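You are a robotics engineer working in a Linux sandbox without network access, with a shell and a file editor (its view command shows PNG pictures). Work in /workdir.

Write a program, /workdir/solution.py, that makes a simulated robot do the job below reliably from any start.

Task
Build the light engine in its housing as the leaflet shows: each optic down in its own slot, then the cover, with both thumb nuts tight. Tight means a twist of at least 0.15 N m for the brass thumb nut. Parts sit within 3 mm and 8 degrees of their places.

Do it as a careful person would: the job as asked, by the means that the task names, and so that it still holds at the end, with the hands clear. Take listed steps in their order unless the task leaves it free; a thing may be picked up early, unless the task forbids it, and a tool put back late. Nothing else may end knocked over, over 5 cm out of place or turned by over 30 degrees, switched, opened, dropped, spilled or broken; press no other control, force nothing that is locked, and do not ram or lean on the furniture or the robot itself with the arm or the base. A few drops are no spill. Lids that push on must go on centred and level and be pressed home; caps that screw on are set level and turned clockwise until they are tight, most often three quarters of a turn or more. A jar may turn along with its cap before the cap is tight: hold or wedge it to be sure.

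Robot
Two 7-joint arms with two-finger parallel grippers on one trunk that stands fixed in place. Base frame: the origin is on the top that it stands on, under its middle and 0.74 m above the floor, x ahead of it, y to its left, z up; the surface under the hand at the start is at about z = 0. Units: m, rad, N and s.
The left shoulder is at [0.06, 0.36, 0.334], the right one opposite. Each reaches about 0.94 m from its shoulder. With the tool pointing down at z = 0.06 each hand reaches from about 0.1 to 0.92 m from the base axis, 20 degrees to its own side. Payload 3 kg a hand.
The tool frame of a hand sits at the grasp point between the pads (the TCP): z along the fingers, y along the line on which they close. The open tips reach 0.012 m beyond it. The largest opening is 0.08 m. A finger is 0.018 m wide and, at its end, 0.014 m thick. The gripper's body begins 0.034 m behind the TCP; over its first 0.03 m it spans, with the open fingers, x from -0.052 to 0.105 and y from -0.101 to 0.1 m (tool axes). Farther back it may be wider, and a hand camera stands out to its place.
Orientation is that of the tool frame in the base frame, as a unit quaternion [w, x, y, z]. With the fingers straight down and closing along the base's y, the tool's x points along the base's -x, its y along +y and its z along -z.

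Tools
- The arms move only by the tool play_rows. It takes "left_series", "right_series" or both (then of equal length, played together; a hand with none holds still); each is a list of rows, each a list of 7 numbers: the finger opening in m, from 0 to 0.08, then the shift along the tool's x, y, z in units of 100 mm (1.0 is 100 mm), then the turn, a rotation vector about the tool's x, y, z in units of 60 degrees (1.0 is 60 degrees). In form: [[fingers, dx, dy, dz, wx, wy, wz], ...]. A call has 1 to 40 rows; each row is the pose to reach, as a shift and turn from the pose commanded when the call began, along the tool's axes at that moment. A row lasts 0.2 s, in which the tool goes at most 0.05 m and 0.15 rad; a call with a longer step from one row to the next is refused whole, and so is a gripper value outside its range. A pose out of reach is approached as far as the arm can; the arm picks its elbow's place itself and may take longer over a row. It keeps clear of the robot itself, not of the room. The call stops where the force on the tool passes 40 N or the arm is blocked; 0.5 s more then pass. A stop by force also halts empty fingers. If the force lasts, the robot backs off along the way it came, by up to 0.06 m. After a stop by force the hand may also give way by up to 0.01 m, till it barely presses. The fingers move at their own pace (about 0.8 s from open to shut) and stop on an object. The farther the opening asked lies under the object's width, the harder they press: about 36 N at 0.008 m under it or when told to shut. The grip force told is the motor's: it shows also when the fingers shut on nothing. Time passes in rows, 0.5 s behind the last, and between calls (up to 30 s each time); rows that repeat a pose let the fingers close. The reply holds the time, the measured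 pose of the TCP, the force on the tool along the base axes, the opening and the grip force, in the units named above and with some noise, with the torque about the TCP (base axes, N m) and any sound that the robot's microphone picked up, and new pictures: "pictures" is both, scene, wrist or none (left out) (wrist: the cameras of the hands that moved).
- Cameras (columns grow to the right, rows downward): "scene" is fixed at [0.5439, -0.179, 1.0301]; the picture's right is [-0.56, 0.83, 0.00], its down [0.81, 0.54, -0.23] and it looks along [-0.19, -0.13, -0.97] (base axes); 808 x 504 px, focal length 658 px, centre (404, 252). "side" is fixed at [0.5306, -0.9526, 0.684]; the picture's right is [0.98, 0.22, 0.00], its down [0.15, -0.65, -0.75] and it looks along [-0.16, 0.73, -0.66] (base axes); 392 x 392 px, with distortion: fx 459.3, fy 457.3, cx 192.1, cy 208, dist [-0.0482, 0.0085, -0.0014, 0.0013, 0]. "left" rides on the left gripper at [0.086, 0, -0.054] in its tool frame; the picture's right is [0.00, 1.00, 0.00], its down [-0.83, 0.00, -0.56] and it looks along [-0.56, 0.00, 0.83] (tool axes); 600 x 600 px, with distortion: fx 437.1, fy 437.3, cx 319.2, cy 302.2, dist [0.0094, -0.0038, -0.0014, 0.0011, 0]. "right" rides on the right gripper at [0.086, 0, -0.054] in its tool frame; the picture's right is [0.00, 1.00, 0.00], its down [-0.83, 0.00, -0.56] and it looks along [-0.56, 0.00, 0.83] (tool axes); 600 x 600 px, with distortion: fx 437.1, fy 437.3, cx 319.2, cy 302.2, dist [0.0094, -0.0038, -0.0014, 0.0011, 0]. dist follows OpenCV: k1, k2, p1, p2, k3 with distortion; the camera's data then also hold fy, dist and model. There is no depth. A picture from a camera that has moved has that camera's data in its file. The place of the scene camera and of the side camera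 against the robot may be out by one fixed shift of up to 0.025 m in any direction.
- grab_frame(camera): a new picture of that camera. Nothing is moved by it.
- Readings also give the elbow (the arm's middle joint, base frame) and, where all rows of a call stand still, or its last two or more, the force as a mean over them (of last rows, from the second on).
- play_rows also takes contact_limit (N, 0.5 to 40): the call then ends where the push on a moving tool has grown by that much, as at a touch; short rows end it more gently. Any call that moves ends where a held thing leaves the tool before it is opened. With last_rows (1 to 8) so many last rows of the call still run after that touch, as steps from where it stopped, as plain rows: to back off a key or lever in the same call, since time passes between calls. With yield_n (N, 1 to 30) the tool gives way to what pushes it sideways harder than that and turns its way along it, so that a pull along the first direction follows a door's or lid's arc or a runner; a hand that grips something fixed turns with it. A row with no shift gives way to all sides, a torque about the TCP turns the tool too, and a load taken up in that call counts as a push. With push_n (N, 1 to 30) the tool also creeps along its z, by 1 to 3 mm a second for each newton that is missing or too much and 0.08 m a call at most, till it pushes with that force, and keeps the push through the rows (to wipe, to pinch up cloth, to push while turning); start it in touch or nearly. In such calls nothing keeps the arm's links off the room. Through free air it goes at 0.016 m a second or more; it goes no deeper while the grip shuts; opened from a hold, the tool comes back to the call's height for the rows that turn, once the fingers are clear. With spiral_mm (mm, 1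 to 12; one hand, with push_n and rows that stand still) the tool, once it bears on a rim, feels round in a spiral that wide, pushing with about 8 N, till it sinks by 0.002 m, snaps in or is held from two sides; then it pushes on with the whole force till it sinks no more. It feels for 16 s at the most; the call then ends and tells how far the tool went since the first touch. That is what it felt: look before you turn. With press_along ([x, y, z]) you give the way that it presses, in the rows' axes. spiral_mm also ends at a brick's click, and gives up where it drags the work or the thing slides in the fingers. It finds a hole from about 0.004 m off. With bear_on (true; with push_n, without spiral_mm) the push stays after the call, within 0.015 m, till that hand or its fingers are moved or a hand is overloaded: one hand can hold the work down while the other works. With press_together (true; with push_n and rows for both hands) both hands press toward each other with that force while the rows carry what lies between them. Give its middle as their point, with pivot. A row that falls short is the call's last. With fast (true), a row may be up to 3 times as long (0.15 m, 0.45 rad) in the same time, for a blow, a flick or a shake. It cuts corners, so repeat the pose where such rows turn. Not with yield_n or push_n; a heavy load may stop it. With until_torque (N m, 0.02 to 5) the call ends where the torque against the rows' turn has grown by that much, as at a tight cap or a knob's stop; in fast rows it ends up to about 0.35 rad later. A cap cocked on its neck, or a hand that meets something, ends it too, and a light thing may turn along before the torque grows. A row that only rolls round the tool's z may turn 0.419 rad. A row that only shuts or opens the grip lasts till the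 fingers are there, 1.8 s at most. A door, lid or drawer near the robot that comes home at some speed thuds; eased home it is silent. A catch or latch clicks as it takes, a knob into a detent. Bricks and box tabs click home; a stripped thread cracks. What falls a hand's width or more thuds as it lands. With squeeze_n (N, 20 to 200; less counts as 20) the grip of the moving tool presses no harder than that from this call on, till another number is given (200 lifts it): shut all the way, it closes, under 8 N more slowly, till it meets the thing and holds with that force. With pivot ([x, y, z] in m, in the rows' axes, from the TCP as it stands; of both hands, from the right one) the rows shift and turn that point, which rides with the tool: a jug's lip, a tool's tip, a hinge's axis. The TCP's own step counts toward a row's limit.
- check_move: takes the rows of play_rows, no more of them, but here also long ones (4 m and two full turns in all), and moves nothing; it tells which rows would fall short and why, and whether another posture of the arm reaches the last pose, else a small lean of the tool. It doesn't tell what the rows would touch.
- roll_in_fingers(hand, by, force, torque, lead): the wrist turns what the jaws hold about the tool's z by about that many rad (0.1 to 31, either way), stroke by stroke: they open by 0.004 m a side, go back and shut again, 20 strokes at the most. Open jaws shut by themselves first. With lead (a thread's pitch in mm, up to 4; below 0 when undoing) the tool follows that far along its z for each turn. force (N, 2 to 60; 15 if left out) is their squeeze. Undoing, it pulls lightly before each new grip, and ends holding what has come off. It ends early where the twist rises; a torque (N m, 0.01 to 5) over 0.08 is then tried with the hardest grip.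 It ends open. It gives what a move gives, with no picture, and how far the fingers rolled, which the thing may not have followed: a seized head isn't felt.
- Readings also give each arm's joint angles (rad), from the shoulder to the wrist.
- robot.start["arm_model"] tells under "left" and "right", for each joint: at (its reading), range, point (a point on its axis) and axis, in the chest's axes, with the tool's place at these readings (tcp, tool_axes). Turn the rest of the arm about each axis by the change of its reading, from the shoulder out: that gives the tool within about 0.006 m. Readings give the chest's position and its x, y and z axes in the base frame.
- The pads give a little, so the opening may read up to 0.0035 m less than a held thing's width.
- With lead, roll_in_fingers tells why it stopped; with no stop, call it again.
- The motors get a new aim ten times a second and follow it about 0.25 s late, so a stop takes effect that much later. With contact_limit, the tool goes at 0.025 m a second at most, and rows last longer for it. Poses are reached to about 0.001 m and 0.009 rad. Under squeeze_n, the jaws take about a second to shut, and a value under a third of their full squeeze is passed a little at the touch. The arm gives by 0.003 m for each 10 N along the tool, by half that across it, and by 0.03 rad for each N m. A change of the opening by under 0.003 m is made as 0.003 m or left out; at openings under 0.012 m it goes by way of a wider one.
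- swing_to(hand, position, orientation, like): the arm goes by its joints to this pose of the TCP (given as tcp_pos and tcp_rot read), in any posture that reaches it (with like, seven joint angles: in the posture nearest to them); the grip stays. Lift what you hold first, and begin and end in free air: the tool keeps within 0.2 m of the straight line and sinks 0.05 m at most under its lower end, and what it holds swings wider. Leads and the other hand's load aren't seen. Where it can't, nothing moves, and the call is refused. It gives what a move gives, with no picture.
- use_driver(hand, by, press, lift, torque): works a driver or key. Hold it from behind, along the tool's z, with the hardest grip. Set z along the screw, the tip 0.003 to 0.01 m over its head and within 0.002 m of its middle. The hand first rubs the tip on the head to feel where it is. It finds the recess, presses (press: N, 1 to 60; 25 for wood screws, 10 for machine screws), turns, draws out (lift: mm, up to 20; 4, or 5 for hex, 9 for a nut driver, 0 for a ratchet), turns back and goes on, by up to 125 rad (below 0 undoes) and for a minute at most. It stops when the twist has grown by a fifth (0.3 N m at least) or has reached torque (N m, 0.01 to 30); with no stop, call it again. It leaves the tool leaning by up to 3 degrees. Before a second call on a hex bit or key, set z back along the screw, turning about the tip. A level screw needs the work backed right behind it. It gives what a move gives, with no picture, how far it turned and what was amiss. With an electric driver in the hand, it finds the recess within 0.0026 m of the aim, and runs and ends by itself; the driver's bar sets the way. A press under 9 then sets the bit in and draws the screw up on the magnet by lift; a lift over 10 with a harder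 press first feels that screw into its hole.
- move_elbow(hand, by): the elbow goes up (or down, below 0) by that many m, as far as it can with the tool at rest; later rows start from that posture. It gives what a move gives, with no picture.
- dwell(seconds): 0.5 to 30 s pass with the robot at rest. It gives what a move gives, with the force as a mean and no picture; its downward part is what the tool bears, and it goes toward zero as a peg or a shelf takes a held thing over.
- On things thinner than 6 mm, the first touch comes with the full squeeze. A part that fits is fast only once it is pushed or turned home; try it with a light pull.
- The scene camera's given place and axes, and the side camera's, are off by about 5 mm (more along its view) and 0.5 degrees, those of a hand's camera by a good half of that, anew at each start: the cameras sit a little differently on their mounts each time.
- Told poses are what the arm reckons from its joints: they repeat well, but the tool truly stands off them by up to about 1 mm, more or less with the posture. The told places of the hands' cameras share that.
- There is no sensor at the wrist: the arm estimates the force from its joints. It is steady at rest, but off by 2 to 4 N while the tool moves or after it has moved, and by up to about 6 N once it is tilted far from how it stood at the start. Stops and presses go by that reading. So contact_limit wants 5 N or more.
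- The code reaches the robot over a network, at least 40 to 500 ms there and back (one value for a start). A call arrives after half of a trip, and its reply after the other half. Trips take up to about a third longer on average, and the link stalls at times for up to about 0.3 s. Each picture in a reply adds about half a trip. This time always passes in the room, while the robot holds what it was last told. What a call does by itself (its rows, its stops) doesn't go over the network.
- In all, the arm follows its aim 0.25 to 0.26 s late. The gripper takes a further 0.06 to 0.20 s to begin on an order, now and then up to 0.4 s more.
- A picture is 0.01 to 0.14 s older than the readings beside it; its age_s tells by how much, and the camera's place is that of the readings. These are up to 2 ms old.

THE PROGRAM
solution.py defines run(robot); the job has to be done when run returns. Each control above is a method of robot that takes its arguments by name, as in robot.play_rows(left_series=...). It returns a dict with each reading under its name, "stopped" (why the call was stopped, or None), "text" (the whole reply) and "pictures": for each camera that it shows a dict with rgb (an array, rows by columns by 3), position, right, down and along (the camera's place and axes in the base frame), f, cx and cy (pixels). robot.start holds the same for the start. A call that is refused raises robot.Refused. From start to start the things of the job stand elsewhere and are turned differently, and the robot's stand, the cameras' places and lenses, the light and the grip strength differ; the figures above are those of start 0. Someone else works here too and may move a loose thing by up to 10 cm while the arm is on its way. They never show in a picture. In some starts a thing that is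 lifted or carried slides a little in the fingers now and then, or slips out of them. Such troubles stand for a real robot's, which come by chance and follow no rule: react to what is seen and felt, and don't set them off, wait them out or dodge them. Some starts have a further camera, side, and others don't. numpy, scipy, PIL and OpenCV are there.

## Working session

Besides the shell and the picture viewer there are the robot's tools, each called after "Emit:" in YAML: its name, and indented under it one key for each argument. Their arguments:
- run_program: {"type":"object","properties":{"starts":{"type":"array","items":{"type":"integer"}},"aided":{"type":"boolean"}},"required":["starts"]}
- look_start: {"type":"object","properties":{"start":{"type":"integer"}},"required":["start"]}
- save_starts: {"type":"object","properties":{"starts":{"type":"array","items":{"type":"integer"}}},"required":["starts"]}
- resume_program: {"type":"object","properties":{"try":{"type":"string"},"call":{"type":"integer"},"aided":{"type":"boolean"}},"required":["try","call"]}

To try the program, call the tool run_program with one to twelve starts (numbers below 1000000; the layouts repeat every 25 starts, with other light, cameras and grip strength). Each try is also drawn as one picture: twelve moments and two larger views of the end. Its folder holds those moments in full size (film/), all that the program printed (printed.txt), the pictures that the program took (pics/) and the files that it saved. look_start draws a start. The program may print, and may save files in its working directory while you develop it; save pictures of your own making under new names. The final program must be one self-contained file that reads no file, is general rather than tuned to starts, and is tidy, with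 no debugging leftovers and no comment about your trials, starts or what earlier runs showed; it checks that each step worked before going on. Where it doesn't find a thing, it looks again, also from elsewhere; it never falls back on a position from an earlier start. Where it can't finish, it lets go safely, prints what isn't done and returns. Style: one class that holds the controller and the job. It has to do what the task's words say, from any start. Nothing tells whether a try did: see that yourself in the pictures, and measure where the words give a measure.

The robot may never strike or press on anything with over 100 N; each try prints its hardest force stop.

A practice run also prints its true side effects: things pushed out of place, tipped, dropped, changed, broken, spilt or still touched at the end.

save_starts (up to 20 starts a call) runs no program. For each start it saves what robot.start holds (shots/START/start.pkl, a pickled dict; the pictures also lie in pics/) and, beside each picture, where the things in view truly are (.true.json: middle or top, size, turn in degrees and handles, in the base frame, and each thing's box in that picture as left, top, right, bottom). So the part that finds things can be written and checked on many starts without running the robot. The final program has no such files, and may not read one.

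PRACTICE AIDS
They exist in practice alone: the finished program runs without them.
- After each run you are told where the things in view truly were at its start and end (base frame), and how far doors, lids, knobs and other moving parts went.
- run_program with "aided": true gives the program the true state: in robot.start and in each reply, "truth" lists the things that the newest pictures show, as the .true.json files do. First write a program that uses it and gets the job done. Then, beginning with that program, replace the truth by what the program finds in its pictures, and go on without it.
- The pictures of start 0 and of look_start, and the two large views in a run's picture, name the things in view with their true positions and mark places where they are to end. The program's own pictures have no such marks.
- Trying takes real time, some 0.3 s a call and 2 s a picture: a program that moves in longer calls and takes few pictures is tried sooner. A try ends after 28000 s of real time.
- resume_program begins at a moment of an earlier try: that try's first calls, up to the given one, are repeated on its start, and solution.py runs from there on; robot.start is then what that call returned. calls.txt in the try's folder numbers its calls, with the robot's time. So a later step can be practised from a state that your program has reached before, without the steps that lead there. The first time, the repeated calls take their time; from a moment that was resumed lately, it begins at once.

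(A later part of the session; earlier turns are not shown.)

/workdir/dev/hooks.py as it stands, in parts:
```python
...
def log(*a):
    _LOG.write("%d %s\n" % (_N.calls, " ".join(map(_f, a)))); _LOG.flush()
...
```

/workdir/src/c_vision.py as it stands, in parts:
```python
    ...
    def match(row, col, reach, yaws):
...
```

```bash
cd /workdir && cat > dev/nuts.py <<'EOF'
import glob,re,sys,numpy as np
rows=[]
for f in sorted(sum((glob.glob('/workdir/runs/%03d_start*/log.txt'%int(r)) for r in sys.argv[2:]),[])):
    cur=None
    for l in open(f):
        m=re.match(r'(\d+) option (\w+) nut .* (\[[^\[]*\])$',l)
        if m: cur=[f.split('/')[-2].replace('_start','.')[1:]+':'+m[1],m[2][0],eval(m[3])[1],eval(m[3])[3],[]]; rows.append(cur)
        m=re.match(r'\d+ roll (\S+) (\d+)',l)
        if m: r=(float(m[1]),int(m[2]))
        m=re.match(r'\d+ nut .*\| \S+ \S+ (\S+)\] (\[[^\[]*\])$',l)
        if m and cur: j=eval(m[2]); cur[4].append((*r,j[2],j[4],j[6],float(m[1])))
rows=[r for r in rows if r[4]]
rows.sort(key=lambda r:-max(abs(x[2]) for x in r[4]))
print(len(rows))
for r in rows[:int(sys.argv[1])]+rows[-6:]: print(*r[:4],' | '.join('%.1f/%d j3 %.1f j5 %.1f j7 %.1f y%.0f'%x for x in r[4][:3]))
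EOF
python3 dev/nuts.py 24 43 46 50
```

```text
68
50.80:802 r 371 -21 3.1/3 j3 -1.4 j5 1.5 j7 2.1 y104 | 17.8/7 j3 -1.0 j5 0.8 j7 2.1 y126 | 17.5/8 j3 -0.5 j5 0.3 j7 0.8 y-143
50.75:884 r 422 -8 3.1/2 j3 -0.7 j5 0.6 j7 2.1 y-120 | 18.0/7 j3 -0.7 j5 0.5 j7 2.1 y-118 | 16.9/8 j3 -0.2 j5 0.2 j7 0.6 y-17
50.101:1023 l 343 -37 3.1/3 j3 1.2 j5 -1.0 j7 -0.7 y120 | 18.5/7 j3 1.3 j5 -1.2 j7 -3.3 y-36 | 16.8/8 j3 0.7 j5 -0.4 j7 -1.4 y102
50.80:757 l 401 -20 3.1/3 j3 0.3 j5 -0.2 j7 -1.0 y30 | 18.5/7 j3 1.1 j5 -1.1 j7 -3.3 y-137 | 15.6/8 j3 0.6 j5 -0.5 j7 -0.8 y31
43.64:630 l 447 -23 3.1/3 j3 0.5 j5 -0.4 j7 -0.9 y60 | 18.5/7 j3 1.1 j5 -1.1 j7 -3.3 y-103 | 15.7/9 j3 0.6 j5 -0.5 j7 -0.5 y79
43.52:481 l 494 -25 3.1/3 j3 0.4 j5 -0.4 j7 -1.0 y-150 | 18.5/7 j3 1.0 j5 -1.0 j7 -3.4 y46 | 16.0/8 j3 0.6 j5 -0.6 j7 -0.9 y-156
43.70:540 l 493 -25 3.1/3 j3 0.3 j5 -0.3 j7 -1.0 y-151 | 18.5/7 j3 1.0 j5 -1.0 j7 -3.4 y44 | 16.0/8 j3 0.6 j5 -0.6 j7 -0.9 y-157
46.73:682 r 342 37 3.1/3 j3 1.0 j5 -0.6 j7 -1.0 y-150 | 18.7/7 j3 0.3 j5 -0.1 j7 1.7 y36 | 16.6/8 j3 0.6 j5 -0.3 j7 -0.9 y-167
43.57:663 l 493 -26 3.1/3 j3 0.2 j5 -0.2 j7 -1.1 y60 | 18.5/7 j3 1.0 j5 -1.0 j7 -3.4 y-106 | 15.8/9 j3 0.6 j5 -0.5 j7 -0.8 y64
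43.72:491 l 493 -25 3.1/3 j3 0.2 j5 -0.1 j7 -1.1 y0 | 18.5/7 j3 1.0 j5 -1.0 j7 -3.4 y-166 | 16.3/9 j3 0.6 j5 -0.6 j7 -1.1 y-15
46.58:1225 l 494 -25 3.1/3 j3 0.4 j5 -0.3 j7 -1.0 y-120 | 18.5/7 j3 1.0 j5 -1.0 j7 -3.4 y77 | 16.4/8 j3 0.7 j5 -0.6 j7 -1.1 y-141
43.68:495 l 494 -25 3.1/3 j3 0.3 j5 -0.3 j7 -1.0 y180 | 18.5/7 j3 1.0 j5 -1.0 j7 -3.4 y15 | 15.6/8 j3 0.6 j5 -0.5 j7 -0.7 y-168
50.93:647 l 493 -25 3.1/3 j3 0.5 j5 -0.5 j7 -0.9 y150 | 18.5/7 j3 1.0 j5 -1.0 j7 -3.4 y-12 | 15.8/8 j3 0.5 j5 -0.5 j7 -0.6 y164
46.56:562 l 493 -25 3.1/3 j3 0.5 j5 -0.4 j7 -0.9 y90 | 18.5/7 j3 1.0 j5 -1.0 j7 -3.4 y-73 | 16.2/9 j3 0.6 j5 -0.5 j7 -0.8 y90
46.59:964 l 493 -25 3.1/3 j3 0.3 j5 -0.3 j7 -1.0 y30 | 18.5/7 j3 1.0 j5 -1.0 j7 -3.4 y-135 | 16.0/8 j3 0.6 j5 -0.5 j7 -0.8 y30
46.65:813 l 493 -25 3.1/3 j3 0.3 j5 -0.3 j7 -1.0 y89 | 18.5/7 j3 1.0 j5 -1.0 j7 -3.4 y-74 | 16.0/8 j3 0.6 j5 -0.6 j7 -0.9 y86
50.77:541 l 494 -25 3.1/3 j3 0.2 j5 -0.2 j7 -1.1 y180 | 18.5/7 j3 1.0 j5 -1.0 j7 -3.4 y16 | 16.0/8 j3 0.6 j5 -0.6 j7 -1.1 y159
50.96:512 l 494 -25 3.1/3 j3 0.3 j5 -0.2 j7 -1.1 y180 | 18.5/7 j3 1.0 j5 -1.0 j7 -3.4 y14 | 15.6/8 j3 0.5 j5 -0.5 j7 -0.6 y-169
46.66:701 l 494 -25 3.1/3 j3 0.1 j5 -0.1 j7 -1.1 y-30 | 18.5/7 j3 1.0 j5 -1.0 j7 -3.4 y165 | 15.6/9 j3 0.6 j5 -0.5 j7 -0.8 y-26
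43.55:974 r 371 -21 3.1/3 j3 0.3 j5 -0.2 j7 -0.3 y-150 | 17.8/7 j3 -0.1 j5 -0.0 j7 1.7 y89 | 17.1/9 j3 0.1 j5 -0.1 j7 0.3 y176
43.61:577 r 368 22 3.1/3 j3 0.9 j5 -0.6 j7 -0.7 y-120 | 18.7/7 j3 0.1 j5 -0.1 j7 1.9 y67 | 16.5/8 j3 0.6 j5 -0.4 j7 -0.6 y-139
46.73:769 r 422 -8 3.1/2 j3 -0.7 j5 0.6 j7 2.1 y-120 | 18.1/7 j3 -0.9 j5 0.8 j7 2.1 y-126 | 17.0/8 j3 -0.3 j5 0.2 j7 0.7 y-24
46.53:628 r 343 37 0.7/1 j3 0.8 j5 -0.3 j7 -0.2 y-176 | 17.8/7 j3 0.2 j5 -0.2 j7 1.8 y64 | 18.5/7 j3 0.2 j5 -0.1 j7 1.7 y65
46.54:659 r 423 -8 3.1/2 j3 -0.7 j5 0.6 j7 2.1 y-180 | 18.0/7 j3 -0.8 j5 0.7 j7 2.1 y175 | 17.5/8 j3 -0.4 j5 0.3 j7 1.0 y-104
50.75:740 r 342 37 3.1/2 j3 0.3 j5 -0.1 j7 1.7 y60 | 18.7/7 j3 0.2 j5 -0.1 j7 1.7 y64 | 17.1/8 j3 0.4 j5 -0.2 j7 0.2 y155
43.76:935 r 493 25 3.1/2 j3 -0.1 j5 0.1 j7 1.9 y120 | 19.0/7 j3 -0.5 j5 0.4 j7 2.1 y94 | 15.1/7 j3 -0.2 j5 0.2 j7 1.4 y145
50.74:672 r 342 37 3.1/2 j3 0.4 j5 -0.1 j7 1.8 y1 | 18.7/7 j3 0.3 j5 -0.1 j7 1.7 y4 | 14.9/7 j3 0.3 j5 -0.2 j7 1.0 y45
46.69:553 r 342 37 3.1/2 j3 0.3 j5 -0.1 j7 1.8 y60 | 18.7/7 j3 0.2 j5 -0.2 j7 1.7 y66 | 14.9/8 j3 0.4 j5 -0.1 j7 0.7 y123
46.60:699 r 342 37 3.1/2 j3 -0.3 j5 0.0 j7 1.7 y30 | 19.0/7 j3 0.2 j5 -0.1 j7 1.8 y25 | 15.3/7 j3 0.3 j5 -0.1 j7 1.1 y71
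50.86:735 r 371 -21 3.1/3 j3 0.3 j5 -0.1 j7 -0.3 y90 | 18.0/7 j3 -0.1 j5 0.1 j7 1.8 y-42 | 17.4/8 j3 0.0 j5 -0.1 j7 0.7 y31
```

```bash
cd /workdir && ls && wc -l src/*.py && cat src/f_job.py
```

```text
build.py
dev
keep
pics
runs
shots
solution.py
src
start0
view
   186 src/a_geom.py
   238 src/b_shapes.py
   411 src/c_vision.py
   256 src/d_arm.py
   372 src/e_ctrl.py
   523 src/f_job.py
  1986 total
    # -------- finding what is lost

    @staticmethod
    def lose(part, *guesses):
        """Strikes a part off the map; the guesses are poses to try first, the likeliest in front."""
        part.guesses, part.pose, part.holder, part.place = list(guesses), None, None, None

    def look_round(self, target, range_, twists):
        """Takes up to three pictures of a point from different sides."""
        wishes = [(range_, 10, twist) for twist in twists]
        wishes += [(range_ + 60, CAMERA_TILT, 0), (range_ + 130, 10, -60), (range_ + 130, 10, 60)]
        arms, views = sorted(self.arms, key=lambda arm: arm is not self.active), []
        for arm, wish in product(arms, wishes):
            poses = [pose for pose in self.view_poses(arm, target, *wish)
                     if all(distance(pose @ HAND_CAMERA, view.frame) > 50 for view in views)]
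            if poses and len(views) < 2:
                self.calibrate(arm)
            if arm.calibrated:
                views += filter(None, [self.look_from(arm, poses)])
            if len(views) == 3:
                break
        return views

    def sight_rack(self, views):
        found = fit(views, self.form_of(self.rack), self.rack.pose, (2, 2, .5, 0, 0, 1),
                    self.clutter(self.rack, *self.riders(self.rack)))
        log("rack", found.support, found.count, found.pose)  #DEV
        if found.count > 150:
            self.put(self.rack, found.pose if found.support > .55 else None)

    def unexplained(self, views, form):
        """The views, for seeking a shape, without what the map accounts for."""
        hollow = [self.housing, self.rack, *(part for part in self.parts if part.name == "cover")]
        unlike = [part for part in self.parts if not same_hue(part.form.tint, form.tint)]
        boxes = self.clutter(), self.clutter(*hollow), self.clutter(*hollow, *unlike)
        return [masked(view, form, *boxes) for view in views]

    def examine(self, part, centre):
        """Seeks a part, lying any way, round a spot; a find has to hold in three more pictures."""
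        form, range_ = part.form, 200 + .6 * np.ptp(part.form.points)
        views = self.look_round(centre, range_, (-100, 0, 100))
        if views and self.rack.pose is not None:
            self.sight_rack(views)
        views, covered = self.unexplained(views, form), joined([self.clutter(), self.body(*self.arms)])
        guesses = [pose for pose in part.guesses if norm((pose[:3, 3] - centre)[:2]) < 200]
        found = settle(views, form, guesses, covered)
        if views and (self.failures or found.share < .75):
            found = settle(views, form, guesses + any_poses(views, form, centre, covered), covered)
            log("candidate", part.name, len(views), found.share, found.proof, found.pose)  #DEV
            if found.share > .45:
                closer = self.look_round(carry(found.pose, form.middle), range_ - 40, (130, 40, -50))
                views += self.unexplained(closer, form)
                found = settle(views, form, [found.pose], covered)
        log("examined", part.name, len(views), found.share, found.proof, found.pose)  #DEV
        if convincing(form, found) and found.proof > 15:
            level_barrel = part.name == "objective" and abs(found.pose[2, 2]) > .9
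            self.put_found(part, right_way_up(views, form, found.pose) if level_barrel else found.pose)

    def put_found(self, part, pose):
        """Enters a part into the map: in its holder or a slot if it sits there, else as it lies."""
        if part.name in PLATES and "panel" not in part.name and part.guesses:
            pose = top_foremost(part.form, pose, part.guesses[0])
        if not part.form.period:
            pose = pose @ turn("z", np.degrees(np.arctan2(-pose[2, 0], pose[2, 1])))
        flat = flat_poses(part.form, pose, self.clutter(part))
        part.pose = next((rest for rest in flat if sits_at(part, pose, rest)), pose)
        has_holder = part.home is not None and self.rack.pose is not None
        if has_holder and sits_at(part, pose, self.rack.pose @ part.home):
            part.pose, part.holder = self.rack.pose @ part.home, part.home
        for name, place in self.undone():
            if name == part.name != "nut" and sits_at(part, pose, self.housing.pose @ place):
                part.pose, part.place = self.housing.pose @ place, place
        part.exact = True

    def find(self, thing):
        """Seeks a thing where it was last, then from high up, then spot by spot from close by."""
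        last = thing.guesses[0] if thing.guesses else self.housing.pose
        x, y, _ = carry(inv(self.housing.pose) @ last, thing.form.middle)
        steps = sorted(product(range(-1000, 1001, 200), repeat=2), key=norm)
        spots = [carry(self.housing.pose, (x + dx, y + dy, 15)) for dx, dy in steps
                 if thing is not self.rack and (dx == dy == 0 or -680 < x + dx < 520 and -260 < y + dy < 340)]
        if spots and thing.guesses:
            self.examine(thing, spots[0])
        if thing.pose is None:
            self.search(last[:3, 3])
            if thing.pose is not None and thing.guesses:
                spots.insert(0, carry(thing.pose, thing.form.middle))
                self.lose(thing, *thing.guesses, thing.pose)
        for spot in spots:
            if thing.pose is None:
                self.examine(thing, spot)
        if thing.pose is None:
            raise LookupError(f"the {thing.name} is not to be found")

    # -------- planning

    def takes(self, part, pose, grips, leeway=0.0, ignored=()):
        """Those grips with which an arm can get at a part in a pose; leeway cuts the margins."""
        for arm in self.arms:
            gap_at, twist = self.room(arm, part, *self.arms, *ignored), polar(arm, arm.pose)[3]
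            bother = 10 * (arm is not self.active) + 30 * (not arm.calibrated)
            for grip in grips:
                tool = pose @ grip.pose
                cost = bother + grip.cost + effort(arm, tool, grip.width, gap_at, leeway)
                if cost < np.inf:
                    cost += sum(4 + 10 * (angle(tool, failed.tool) < 10)
                                for failed in self.failures if failed.arm is arm)
                    yield Record(cost=cost + .01 * abs(polar(arm, tool)[3] - twist), arm=arm, part=part,
                                 grip=grip, tool=tool, gap_at=gap_at, margin=1.2 if leeway else 6)

    def within(self, take):
        """Tells whether a take differs from all those that proved to be beyond reach."""
        return all(angle(other.tool, take.tool) + distance(other.tool, take.tool) >= 1.6 * take.margin
                   for other in self.beyond if other.arm is take.arm and other.margin == take.margin)

    def options(self, takes, goals):
        """The takes, each with the two goals at which it can leave the part most easily."""
        fitting = (take for take in filter(self.within, takes)
                   if goals and above_table(goals[0] @ take.grip.pose, take.grip.width + 6))
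        for take in islice(fitting, 150):
            arm, grip = take.arm, take.grip
            # A nut is best set on with the wrist in the middle of its range, ready to roll.
            wrist, weight = (0, .1) if take.part.name == "nut" else (polar(arm, take.tool)[3:], .03)
            costs = [take.cost + effort(arm, goal @ grip.pose, grip.width, take.gap_at)
                     + weight * norm(polar(arm, goal @ grip.pose)[3:] - wrist) for goal in goals]
            for index in np.argsort(costs)[:2]:
                if costs[index] < np.inf:
                    yield Record(**{**vars(take), "cost": costs[index], "goal": goals[index]})

    def plan(self, takes, goals):
        """The easiest option that has free ways to the part and on to its goal, with reach to spare."""
        tried = []
        for plan in filter(self.within, sorted(self.options(takes, goals), key=lambda option: option.cost)):
            arm, part, grip, take, put = plan.arm, plan.part, plan.grip, plan.tool, plan.goal @ plan.grip.pose
            if len(tried) == 20 or any(angle(other.tool, take) + angle(other.goal, plan.goal) < 10
                                       for other in tried if other.arm is arm):
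                continue
            self.take_over(arm)
            gap_at = self.room(arm, part)
            ready, clear = take @ shift(z=-STAND_OFF), put @ shift(z=-STAND_OFF)
            lifted, hover = shift(z=LIFT) @ take, shift(z=LIFT) @ put
            legs = [self.way_to(arm, ready), between(ready, take), *around(take, plan.margin),
                    between(take, lifted)]
            if not self.in_reach(arm, *legs):
                self.beyond.append(plan)
                continue
            tried.append(plan)
            legs += [route(arm, lifted, hover, lambda pose: gap_at(pose, grip.width, part, inv(grip.pose))),
                     between(hover, put), *around(put, 6), between(put, clear)]
            if self.in_reach(arm, *legs):
                log("option", arm.side, part.name, plan.cost, ps(grip.pose), grip.width, polar(arm, take).round().astype(int).tolist(), polar(arm, put).round().astype(int).tolist())  #DEV
                plan.way = legs[0]
                plan.spare = 24 if min(gap_at(take, grip.width + wider) for wider in (6, 24)) > 6 else 6
                plan.spare = plan.spare if above_table(take, grip.width + plan.spare) else 6
                return plan
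        return None

    def free_spots(self, part, rest):
        """Places on the bench, handy for an arm, each with the part's poses that fit there."""
        others = joined([self.clutter(part), self.body(*self.arms), self.bounds()])
        spots = carry(self.housing.pose, list(product(range(-420, 301, 30), range(-180, 241, 30), [0])))
        ranked = []
        for x, y, _ in spots:
            awkward = abs(norm((x, y) - self.main.shoulder[:2]) - 470) + 2 * max(280 - norm((x, y)), 0)
            free = clearance((shift(x, y, 110)[None], np.array([[5, 5, 110]])), others, 70)
            ranked.append((.1 * norm((x, y) - self.housing.pose[:2, 3]) + .2 * awkward - free, x, y))
        chosen = [part.pose[:2, 3]]
        for _, *spot in sorted(ranked):
            if all(norm(np.subtract(spot, other)) > 70 for other in chosen) and len(chosen) < 10:
                poses = [level(*spot, 0, yaw) @ rest for yaw in range(0, 360, 30)]
                poses = [pose for pose in poses if clearance(boxes_of(part.form, pose), others) > 15]
                if poses:
                    chosen.append(spot)
                    yield poses

    def shifts(self, part, grips, aims, leeway=0.0):
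        """Plans that move a part to a free spot; each aim is a way to lie and a test for the pose."""
        takes = sorted(self.takes(part, part.pose, grips, leeway), key=lambda take: take.cost)
        log("takes", part.name, leeway, len(takes))  #DEV
        for rest, serves in aims if takes else ():
            for end in tipped(part.form, rest):
                if any(above_table(end @ take.grip.pose, take.grip.width + 6) for take in takes):
                    for poses in self.free_spots(part, rest):
                        yield self.plan(takes, [pose @ inv(rest) @ end for pose in poses if serves(pose)])

    def aims(self, part, goals):
        """How to leave a part on the bench: fit to be built in, fit to be stood up, or just in the open."""
        upright, *lying = rests_of(part.form)
        yield upright, lambda pose: any(self.options(self.takes(part, pose, firm_grips(part.name)), goals))
        if slant(part.pose) > 30:
            ends = tipped(part.form, upright)
            for rest in lying:
                grips = [grip for grip in loose_grips(part.form, rest)
                         if any(above_table(end @ grip.pose, grip.width + 6) for end in ends)]
                yield rest, lambda pose: any(self.takes(part, pose, grips))
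            yield from ((rest, np.any) for rest in lying)

    def clearing(self, part, pose, grips):
        """Plans that take away what keeps the hands from a part in a pose, the easiest remedy first."""
        fixed = [other for other in self.parts if other.place is not None and other.name in ("cover", "nut")]
        others = [other for other in without(self.parts, [part, *fixed]) if other.pose is not None]
        boxes = [boxes_of(other.form, other.pose) for other in others]
        bother = np.array([30 if other.place is None else 60 for other in others])
        costs = np.full(len(others), np.inf)
        for take in filter(self.within, self.takes(part, pose, grips, ignored=others)):
            hands = (boxes_of(hand_shape(take.grip.width + wider), take.tool @ shift(z=-back))
                     for wider, back in ((0, 0), (6, 0), (6, 20)))
            swept = joined([*hands, boxes_of(part.form, shift(z=8) @ pose)])
            hinders = np.array([clearance(swept, box, 2) < 1 for box in boxes])
            costs[hinders] = np.minimum(costs[hinders], take.cost + bother @ hinders)
        for index in np.argsort(costs)[:np.sum(costs < np.inf)]:
            other = others[index]
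            log("clearing", other.name, costs[index])  #DEV
            yield from self.shifts(other, loose_grips(other.form, other.pose),
                                   [(rest, np.any) for rest in rests_of(other.form)])

    def detours(self, part, goals):
        """Plans that bring a part nearer to being built in, the most direct and gentle ones first."""
        if not any(self.takes(part, goals[0], firm_grips(part.name))):
            yield from self.clearing(part, goals[0], firm_grips(part.name))
        grips, as_it_lies = loose_grips(part.form, part.pose), [(grounded(part.form, part.pose), np.any)]
        yield from self.shifts(part, grips, self.aims(part, goals))
        yield from self.shifts(part, grips, as_it_lies, .5)
        yield from self.clearing(part, part.pose, grips)
        grips += rough_grips(part.form, part.pose) if part.form.period else []
        yield from self.shifts(part, grips, as_it_lies)
        yield from self.clearing(part, part.pose, grips)
        yield from self.shifts(part, grips, as_it_lies, 2.5)

    def plan_step(self, part, place):
        """Plans to build a part in, or else a move on the bench that leads up to that."""
        goals, self.beyond = likes_of(part, self.housing.pose @ place), []
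        plan = slant(part.pose) < 2 and self.plan(self.takes(part, part.pose, firm_grips(part.name)), goals)
        if plan:
            return plan, True
        for plan in filter(None, self.detours(part, goals)):
            return plan, False
        self.lose(part, part.pose)
        raise RuntimeError(f"no hand can get at the {part.name}")

    # -------- handling

    def approach(self, plan):
        """Goes to the part, makes sure that it is where the plan has it and measures it anew."""
        arm, part, expected = plan.arm, plan.part, plan.part.pose
        arm.gap = 80.0
        if not self.follow(arm, plan.way):
            raise RuntimeError(f"the arm was stopped on its way to the {part.name}")
        view = self.look(arm)
        if part.holder is not None:
            self.sight_rack([view])
        if part.pose is not None:
            aside, about = (.4, .7) if part.exact else (3, 3)
            slack = (aside, aside, 0, 0, 0, about if part.form.period else 0)
            found = fit([view], part.form, part.pose, slack, self.clutter(part))
            log("locate", part.name, found.support, found.count, found.pose, inv(part.pose) @ found.pose)  #DEV
            if found.support > (.35 if part.exact else .5):
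                part.pose = found.pose
            elif found.count > 25 or not part.exact:
                self.lose(part, expected)
        if part.pose is None or distance(part.pose, expected) > 6:
            raise RuntimeError(f"the {part.name} is not where it was")

    def take(self, plan):
        arm, part, grip = plan.arm, plan.part, plan.grip
        tool = part.pose @ grip.pose
        self.set_gap(arm, grip.width + plan.spare)
        self.glide(arm, tool @ shift(z=-26))
        there = self.glide(arm, tool, 3, contact_limit=TOUCH) or distance(arm.pose, tool) < 2.5
        shut = there and self.close_gently(arm, grip.width)
        log("gripped", arm.opening, arm.force, inv(tool) @ arm.pose)  #DEV
        if not (shut and grip.least - 3 < arm.opening < grip.width + 1.5):
            self.let_go(arm, grip.width + plan.spare)
            self.lose(part, part.pose)
            raise RuntimeError(f"the fingers did not close on the {part.name}")
        off = step_of(inv(arm.pose) @ tool) * (1, 0, 1, 0, 1, 0)
        arm.load, arm.held, arm.width = part, nudge(off) @ inv(grip.pose), min(arm.opening, grip.least)
        part.holder, part.exact = None, False

    def bring(self, plan):
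        """Lifts the part that has been taken and carries it over its goal."""
        arm, name = plan.arm, plan.part.name
        if not self.glide(arm, shift(z=LIFT) @ arm.pose, 5, contact_limit=2 * TOUCH) and arm.touched:
            raise RuntimeError(f"the {name} does not come free")
        if not any(self.travel(arm, shift(z=LIFT) @ plan.goal @ plan.grip.pose) for _ in range(2)):
            raise RuntimeError(f"the arm was stopped while it carried the {name}")

    def let_go(self, arm, gap):
        arm.load = arm.held = None
        self.set_gap(arm, gap)
        self.glide(arm, arm.pose @ shift(z=-STAND_OFF), 12)

    def lower(self, arm, goal, rim):
        """Lets the load down on its goal until it touches; gives the height that is left."""
        tool = goal @ inv(arm.held)
        for _ in range(3):
            poses = between(arm.pose, shift(z=arm.pose[2, 3] - tool[2, 3]) @ tool, 2)
            for height, pace in ((rim + 2, 2.5), (rim - 3, 1.2), (3, 2.5), (-1, .9)):
                if -1 <= height < poses[-1][2, 3] - tool[2, 3]:
                    poses += between(poses[-1], shift(z=height) @ tool, pace)
            self.play(arm, poses, contact_limit=TOUCH)
            *aside, height = (arm.pose - tool)[:3, 3]
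            log("lowered", height, inv(tool) @ arm.pose, arm.force, arm.joints[:4])  #DEV
            if norm(aside) < 2.5 and (arm.touched or height < 5):
                return height
            self.glide(arm, shift(z=5) @ arm.pose, 6)
        raise RuntimeError(f"the arm does not get the {arm.load.name} to its place")

    def wiggle(self, arm, radius):
        """Presses the load down lightly while moving it in small circles."""
        rock = radius * 21 / max(21, arm.load.form.points[:, 0].max())
        centre = shift(*arm.pose[:3, 3])
        rows = np.arange(12)
        ring = zip(radius * np.cos(1.05 * rows), radius * np.sin(1.05 * rows), rock * np.sin(.6 * rows))
        poses = [centre @ level(x, y, 0, yaw) @ inv(centre) @ arm.pose for x, y, yaw in ring]
        self.play(arm, poses + [arm.pose], push_n=6, press_along=(-arm.pose[2, :3]).tolist())

    def feel_rim(self, arm, goal, depth):
        """Sets the load on the rim beside its place; that tells how far it has slid in the fingers."""
        self.glide(arm, shift(z=LIFT) @ goal @ inv(arm.held), 6)
        height = self.lower(arm, goal @ shift(y=3.2), depth)
        self.glide(arm, shift(z=5) @ arm.pose, 6)
        return height

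    def sight_place(self, arm, goal):
        """Corrects a goal in the housing by how the housing shows from just above it."""
        covered = joined([self.clutter(self.housing), boxes_of(arm.load.form, arm.pose @ arm.held)])
        found = fit([self.look(arm)], HOUSING, arm.housing, (.8, .8, .5, 0, 0, .15), covered)
        log("housing", found.support, found.count, inv(goal) @ found.pose @ inv(self.housing.pose) @ goal)  #DEV
        return (found.pose if found.support > .6 else arm.housing) @ inv(self.housing.pose) @ goal

    def insert(self, arm, goal):
        """Lowers the load into its place, feeling round where it meets the rim."""
        name, depth = arm.load.name, KINDS[arm.load.name].depth
        rim = height = self.lower(arm, goal, depth)
        for radius in (1, 1.2, 0, 1, 1.7, 2.4, None):
            if height < min(2.5, depth / 2) or rim - height > max(depth - 4.5, depth / 2):
                return
            if radius is None:
                raise RuntimeError(f"the {name} does not go into its place")
            if radius:
                self.wiggle(arm, radius)
            else:
                rim = self.feel_rim(arm, goal, depth)
            height = self.lower(arm, goal, depth)

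    def tighten(self, arm, seat):
        """Runs a nut down its stud until, on the cover, it has twice withstood the fingers.

        Either the twist rises to the torque, or the firm fingers roll on and the nut sinks no more.
        """
        nut, height, stands, wrist = arm.load, THREAD_HEIGHT, 0, arm.joints[6]
        nut.pose, arm.load, arm.held = seat, None, None
        for turns in (.5, *[4.9] * 7):
            reply = self.note(self.robot.roll_in_fingers(
                hand=arm.side, by=2 * np.pi * turns, lead=THREAD_PITCH, force=20, torque=TORQUE))
            arm.gap, due = arm.opening, THREAD_PITCH * reply["fingers rolled"] / (2 * np.pi)
            found = fit([self.look(arm)], nut.form, seat @ shift(z=height), (1, 1, 2, 0, 0, 0), joined([]))
            before, height = height, found.pose[2, 3] - seat[2, 3]
            log("nut", found.support, found.count, inv(seat) @ found.pose, inv(seat) @ arm.pose, arm.joints)  #DEV
            if found.support < .5:
                raise RuntimeError("the nut is not on its stud")
            stalled = due > 1 and before - height < due / 3
            stands += height < 3 and (stalled or "rose to the torque" in str(reply["stopped"]))
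            centred = level(*seat[:2, 3], found.pose[2, 3] + NUT_PINCH, yaw_of(arm.pose @ DOWN)) @ DOWN
            back = [centred @ turn("z", share * wrist_turn(arm, wrist)) for share in np.linspace(0, 1, 41)]
            self.play(arm, between(arm.pose, centred, 3) + back, contact_limit=TOUCH)
            self.raise_elbow(arm)
            if stands == 2:
                return
        raise RuntimeError("the nut does not get tight")

    def set_down(self, arm, goal):
        """Lets the load down on the bench; a touch that comes early has to come again."""
        if self.lower(arm, goal, 0) > 2:
            self.lower(arm, goal, 0)

    def set_aside(self, plan):
        """Gets rid of a load gently: on a free spot of the bench, or else right where it is."""
        arm, part = plan.arm, plan.part
        self.glide(arm, shift(z=LIFT) @ arm.pose, 5, contact_limit=2 * TOUCH)
        rest = max(rests_of(part.form), key=lambda pose: pose[2, :3] @ (arm.pose @ arm.held)[2, :3])
        for poses in () if arm.touched else self.free_spots(part, rest):
            for option in self.options([plan], poses):
                if self.travel(arm, shift(z=LIFT) @ option.goal @ plan.grip.pose):
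                    self.set_down(arm, option.goal)
                    return
        self.glide(arm, shift(z=-arm.pose[2, 3]) @ arm.pose, 2.5, contact_limit=TOUCH)

    def check_seat(self, views, part):
        """Looks whether a part sits in its place; if that is in doubt, it counts as lost."""
        sway = min(3, 200 / np.ptp(part.form.points))
        found = fit(views, part.form, part.pose, (1.5, 1.5, 3, sway, sway, sway), self.clutter(part))
        log("seat", part.name, len(views), found.support, found.share, found.count, inv(part.pose) @ found.pose)  #DEV
        if not (convincing(part.form, found) and sits_at(part, found.pose, part.pose)):
            self.lose(part, part.pose)

    def build_in(self, arm, goal):
        seat = self.sight_place(arm, goal)
        if arm.load.name == "nut":
            self.insert(arm, seat @ shift(z=THREAD_HEIGHT))
            self.tighten(arm, seat)
        else:
            self.insert(arm, seat)

    def move(self, plan, leave):
        """Takes a part, carries it to the plan's goal and leaves it there; the hand ends empty."""
        arm, part = plan.arm, plan.part
        self.approach(plan)
        origin = part.pose
        try:
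            self.take(plan)
            if part.name != "nut" or distance(origin, plan.goal) > THREAD_HEIGHT + 1:
                self.bring(plan)
            leave(arm, plan.goal)
        except (RuntimeError, self.robot.Refused):
            if part.pose is not None:
                with suppress(RuntimeError, self.robot.Refused):
                    if arm.load:
                        self.set_aside(plan)
                below = sunk(part.form, arm.pose @ inv(plan.grip.pose), self.clutter(part))
                self.lose(part, below, origin, plan.goal)
                self.let_go(arm, max(arm.gap, plan.grip.width + 6))
            raise
        part.pose = plan.goal
        self.let_go(arm, max(arm.gap, plan.grip.width + 6))

    # -------- the job

    def advance(self, part, place):
        """Builds a part in, or brings it a step nearer to that; gives the part that was moved."""
        self.unwind(self.active)
        plan, final = self.plan_step(part, place)
        arm = plan.arm
        if not arm.calibrated:
            self.calibrate(arm)
            return None
        self.failures.append(plan)
        self.move(plan, self.build_in if final else self.set_down)
        self.failures.pop()
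        if not final:
            self.lose(plan.part, laid(plan.part.form, plan.goal))
            return plan.part
        part.place = place
        if part.name != "nut":
            twist, views = polar(arm, arm.pose)[3], [self.look(arm)]
            middle, range_ = carry(part.pose, part.form.middle), 140 + .7 * np.ptp(part.form.points)
            views += filter(None, [self.look_at(arm, middle, range_, 10, twist - np.copysign(70, twist))])
            self.check_seat(views, part)
        return part

    def undone(self, count=len(STEPS)):
        """Those of the first steps whose places are empty."""
        return [step for step in STEPS[:count] if all(part.place is not step[1] for part in self.parts)]

    def do_step(self, index):
        """Works at a step till it is done, or till an earlier one that gave way to it can be made good."""
        name, place = STEPS[index]
        log("STEP", name)  #DEV
        self.failures, troubles = [], [f"the {name} was moved too often"]
        for _ in range(ATTEMPTS):
            try:
                snap(self)  #DEV
                spare = [part for part in self.parts if part.name == name and part.place is None]
                spare.sort(key=lambda part: (part.holder is not None, part.pose is None))
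                for thing in self.missing():
                    wanted = thing.guesses or thing is self.rack or spare and thing is spare[0]
                    if wanted and thing.pose is None:
                        self.find(thing)
                if any(part.place is place for part in self.parts):
                    return
                if spare[0].pose is not None and spare[0].place is None:
                    if self.advance(spare[0], place) is spare[0] and self.undone(index):
                        return
            except (RuntimeError, self.robot.Refused) as setback:
                log("SETBACK", setback)  #DEV
                troubles.append(str(setback))
                if troubles.count(troubles[-1]) > ATTEMPTS / 3:
                    break
        raise RuntimeError(troubles[-1])

    def work_through(self, count):
        """Does the first steps in their order, again where a part had to be taken out."""
        for _ in range(2 * count):
            if not self.undone(count):
                return
            self.do_step(min(index for index in range(count) if self.undone(index + 1)))
        raise RuntimeError("the parts keep getting in each other's way")

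    def inspect(self):
        """Looks over all the optics once more."""
        views = self.look_round(carry(self.housing.pose, (-60, 30, 30)), 330, (-100, 0, 100))
        for part in self.parts:
            if views and part.place is not None:
                self.check_seat(views, part)

    def survey(self):
        self.find_housing()
        self.find_leaflet()
        self.calibrate(self.main)
        self.housing.pose = self.main.housing
        self.search(carry(self.housing.pose, (-60, 190, 0)))
        for t in self.things:  #DEV
            if t.holder is None: log("MAP", t.name, t.pose)  #DEV

    def build(self):
        try:
            self.survey()
            self.work_through(OPTICS)
            self.inspect()
            self.work_through(len(STEPS))
        except (RuntimeError, LookupError, self.robot.Refused) as trouble:
            log("GAVEUP", _tb.format_exc())  #DEV
            print(f"Stopped: {trouble}. Not done: {', '.join(name for name, _ in self.undone())}.")
        else:
            print("All optics sit in their slots, the cover is on and both thumb nuts are tight.")
        with suppress(self.robot.Refused):
            if self.active:
                self.park(self.active)


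def run(robot):
    LightEngineBuilder(robot).build()
```

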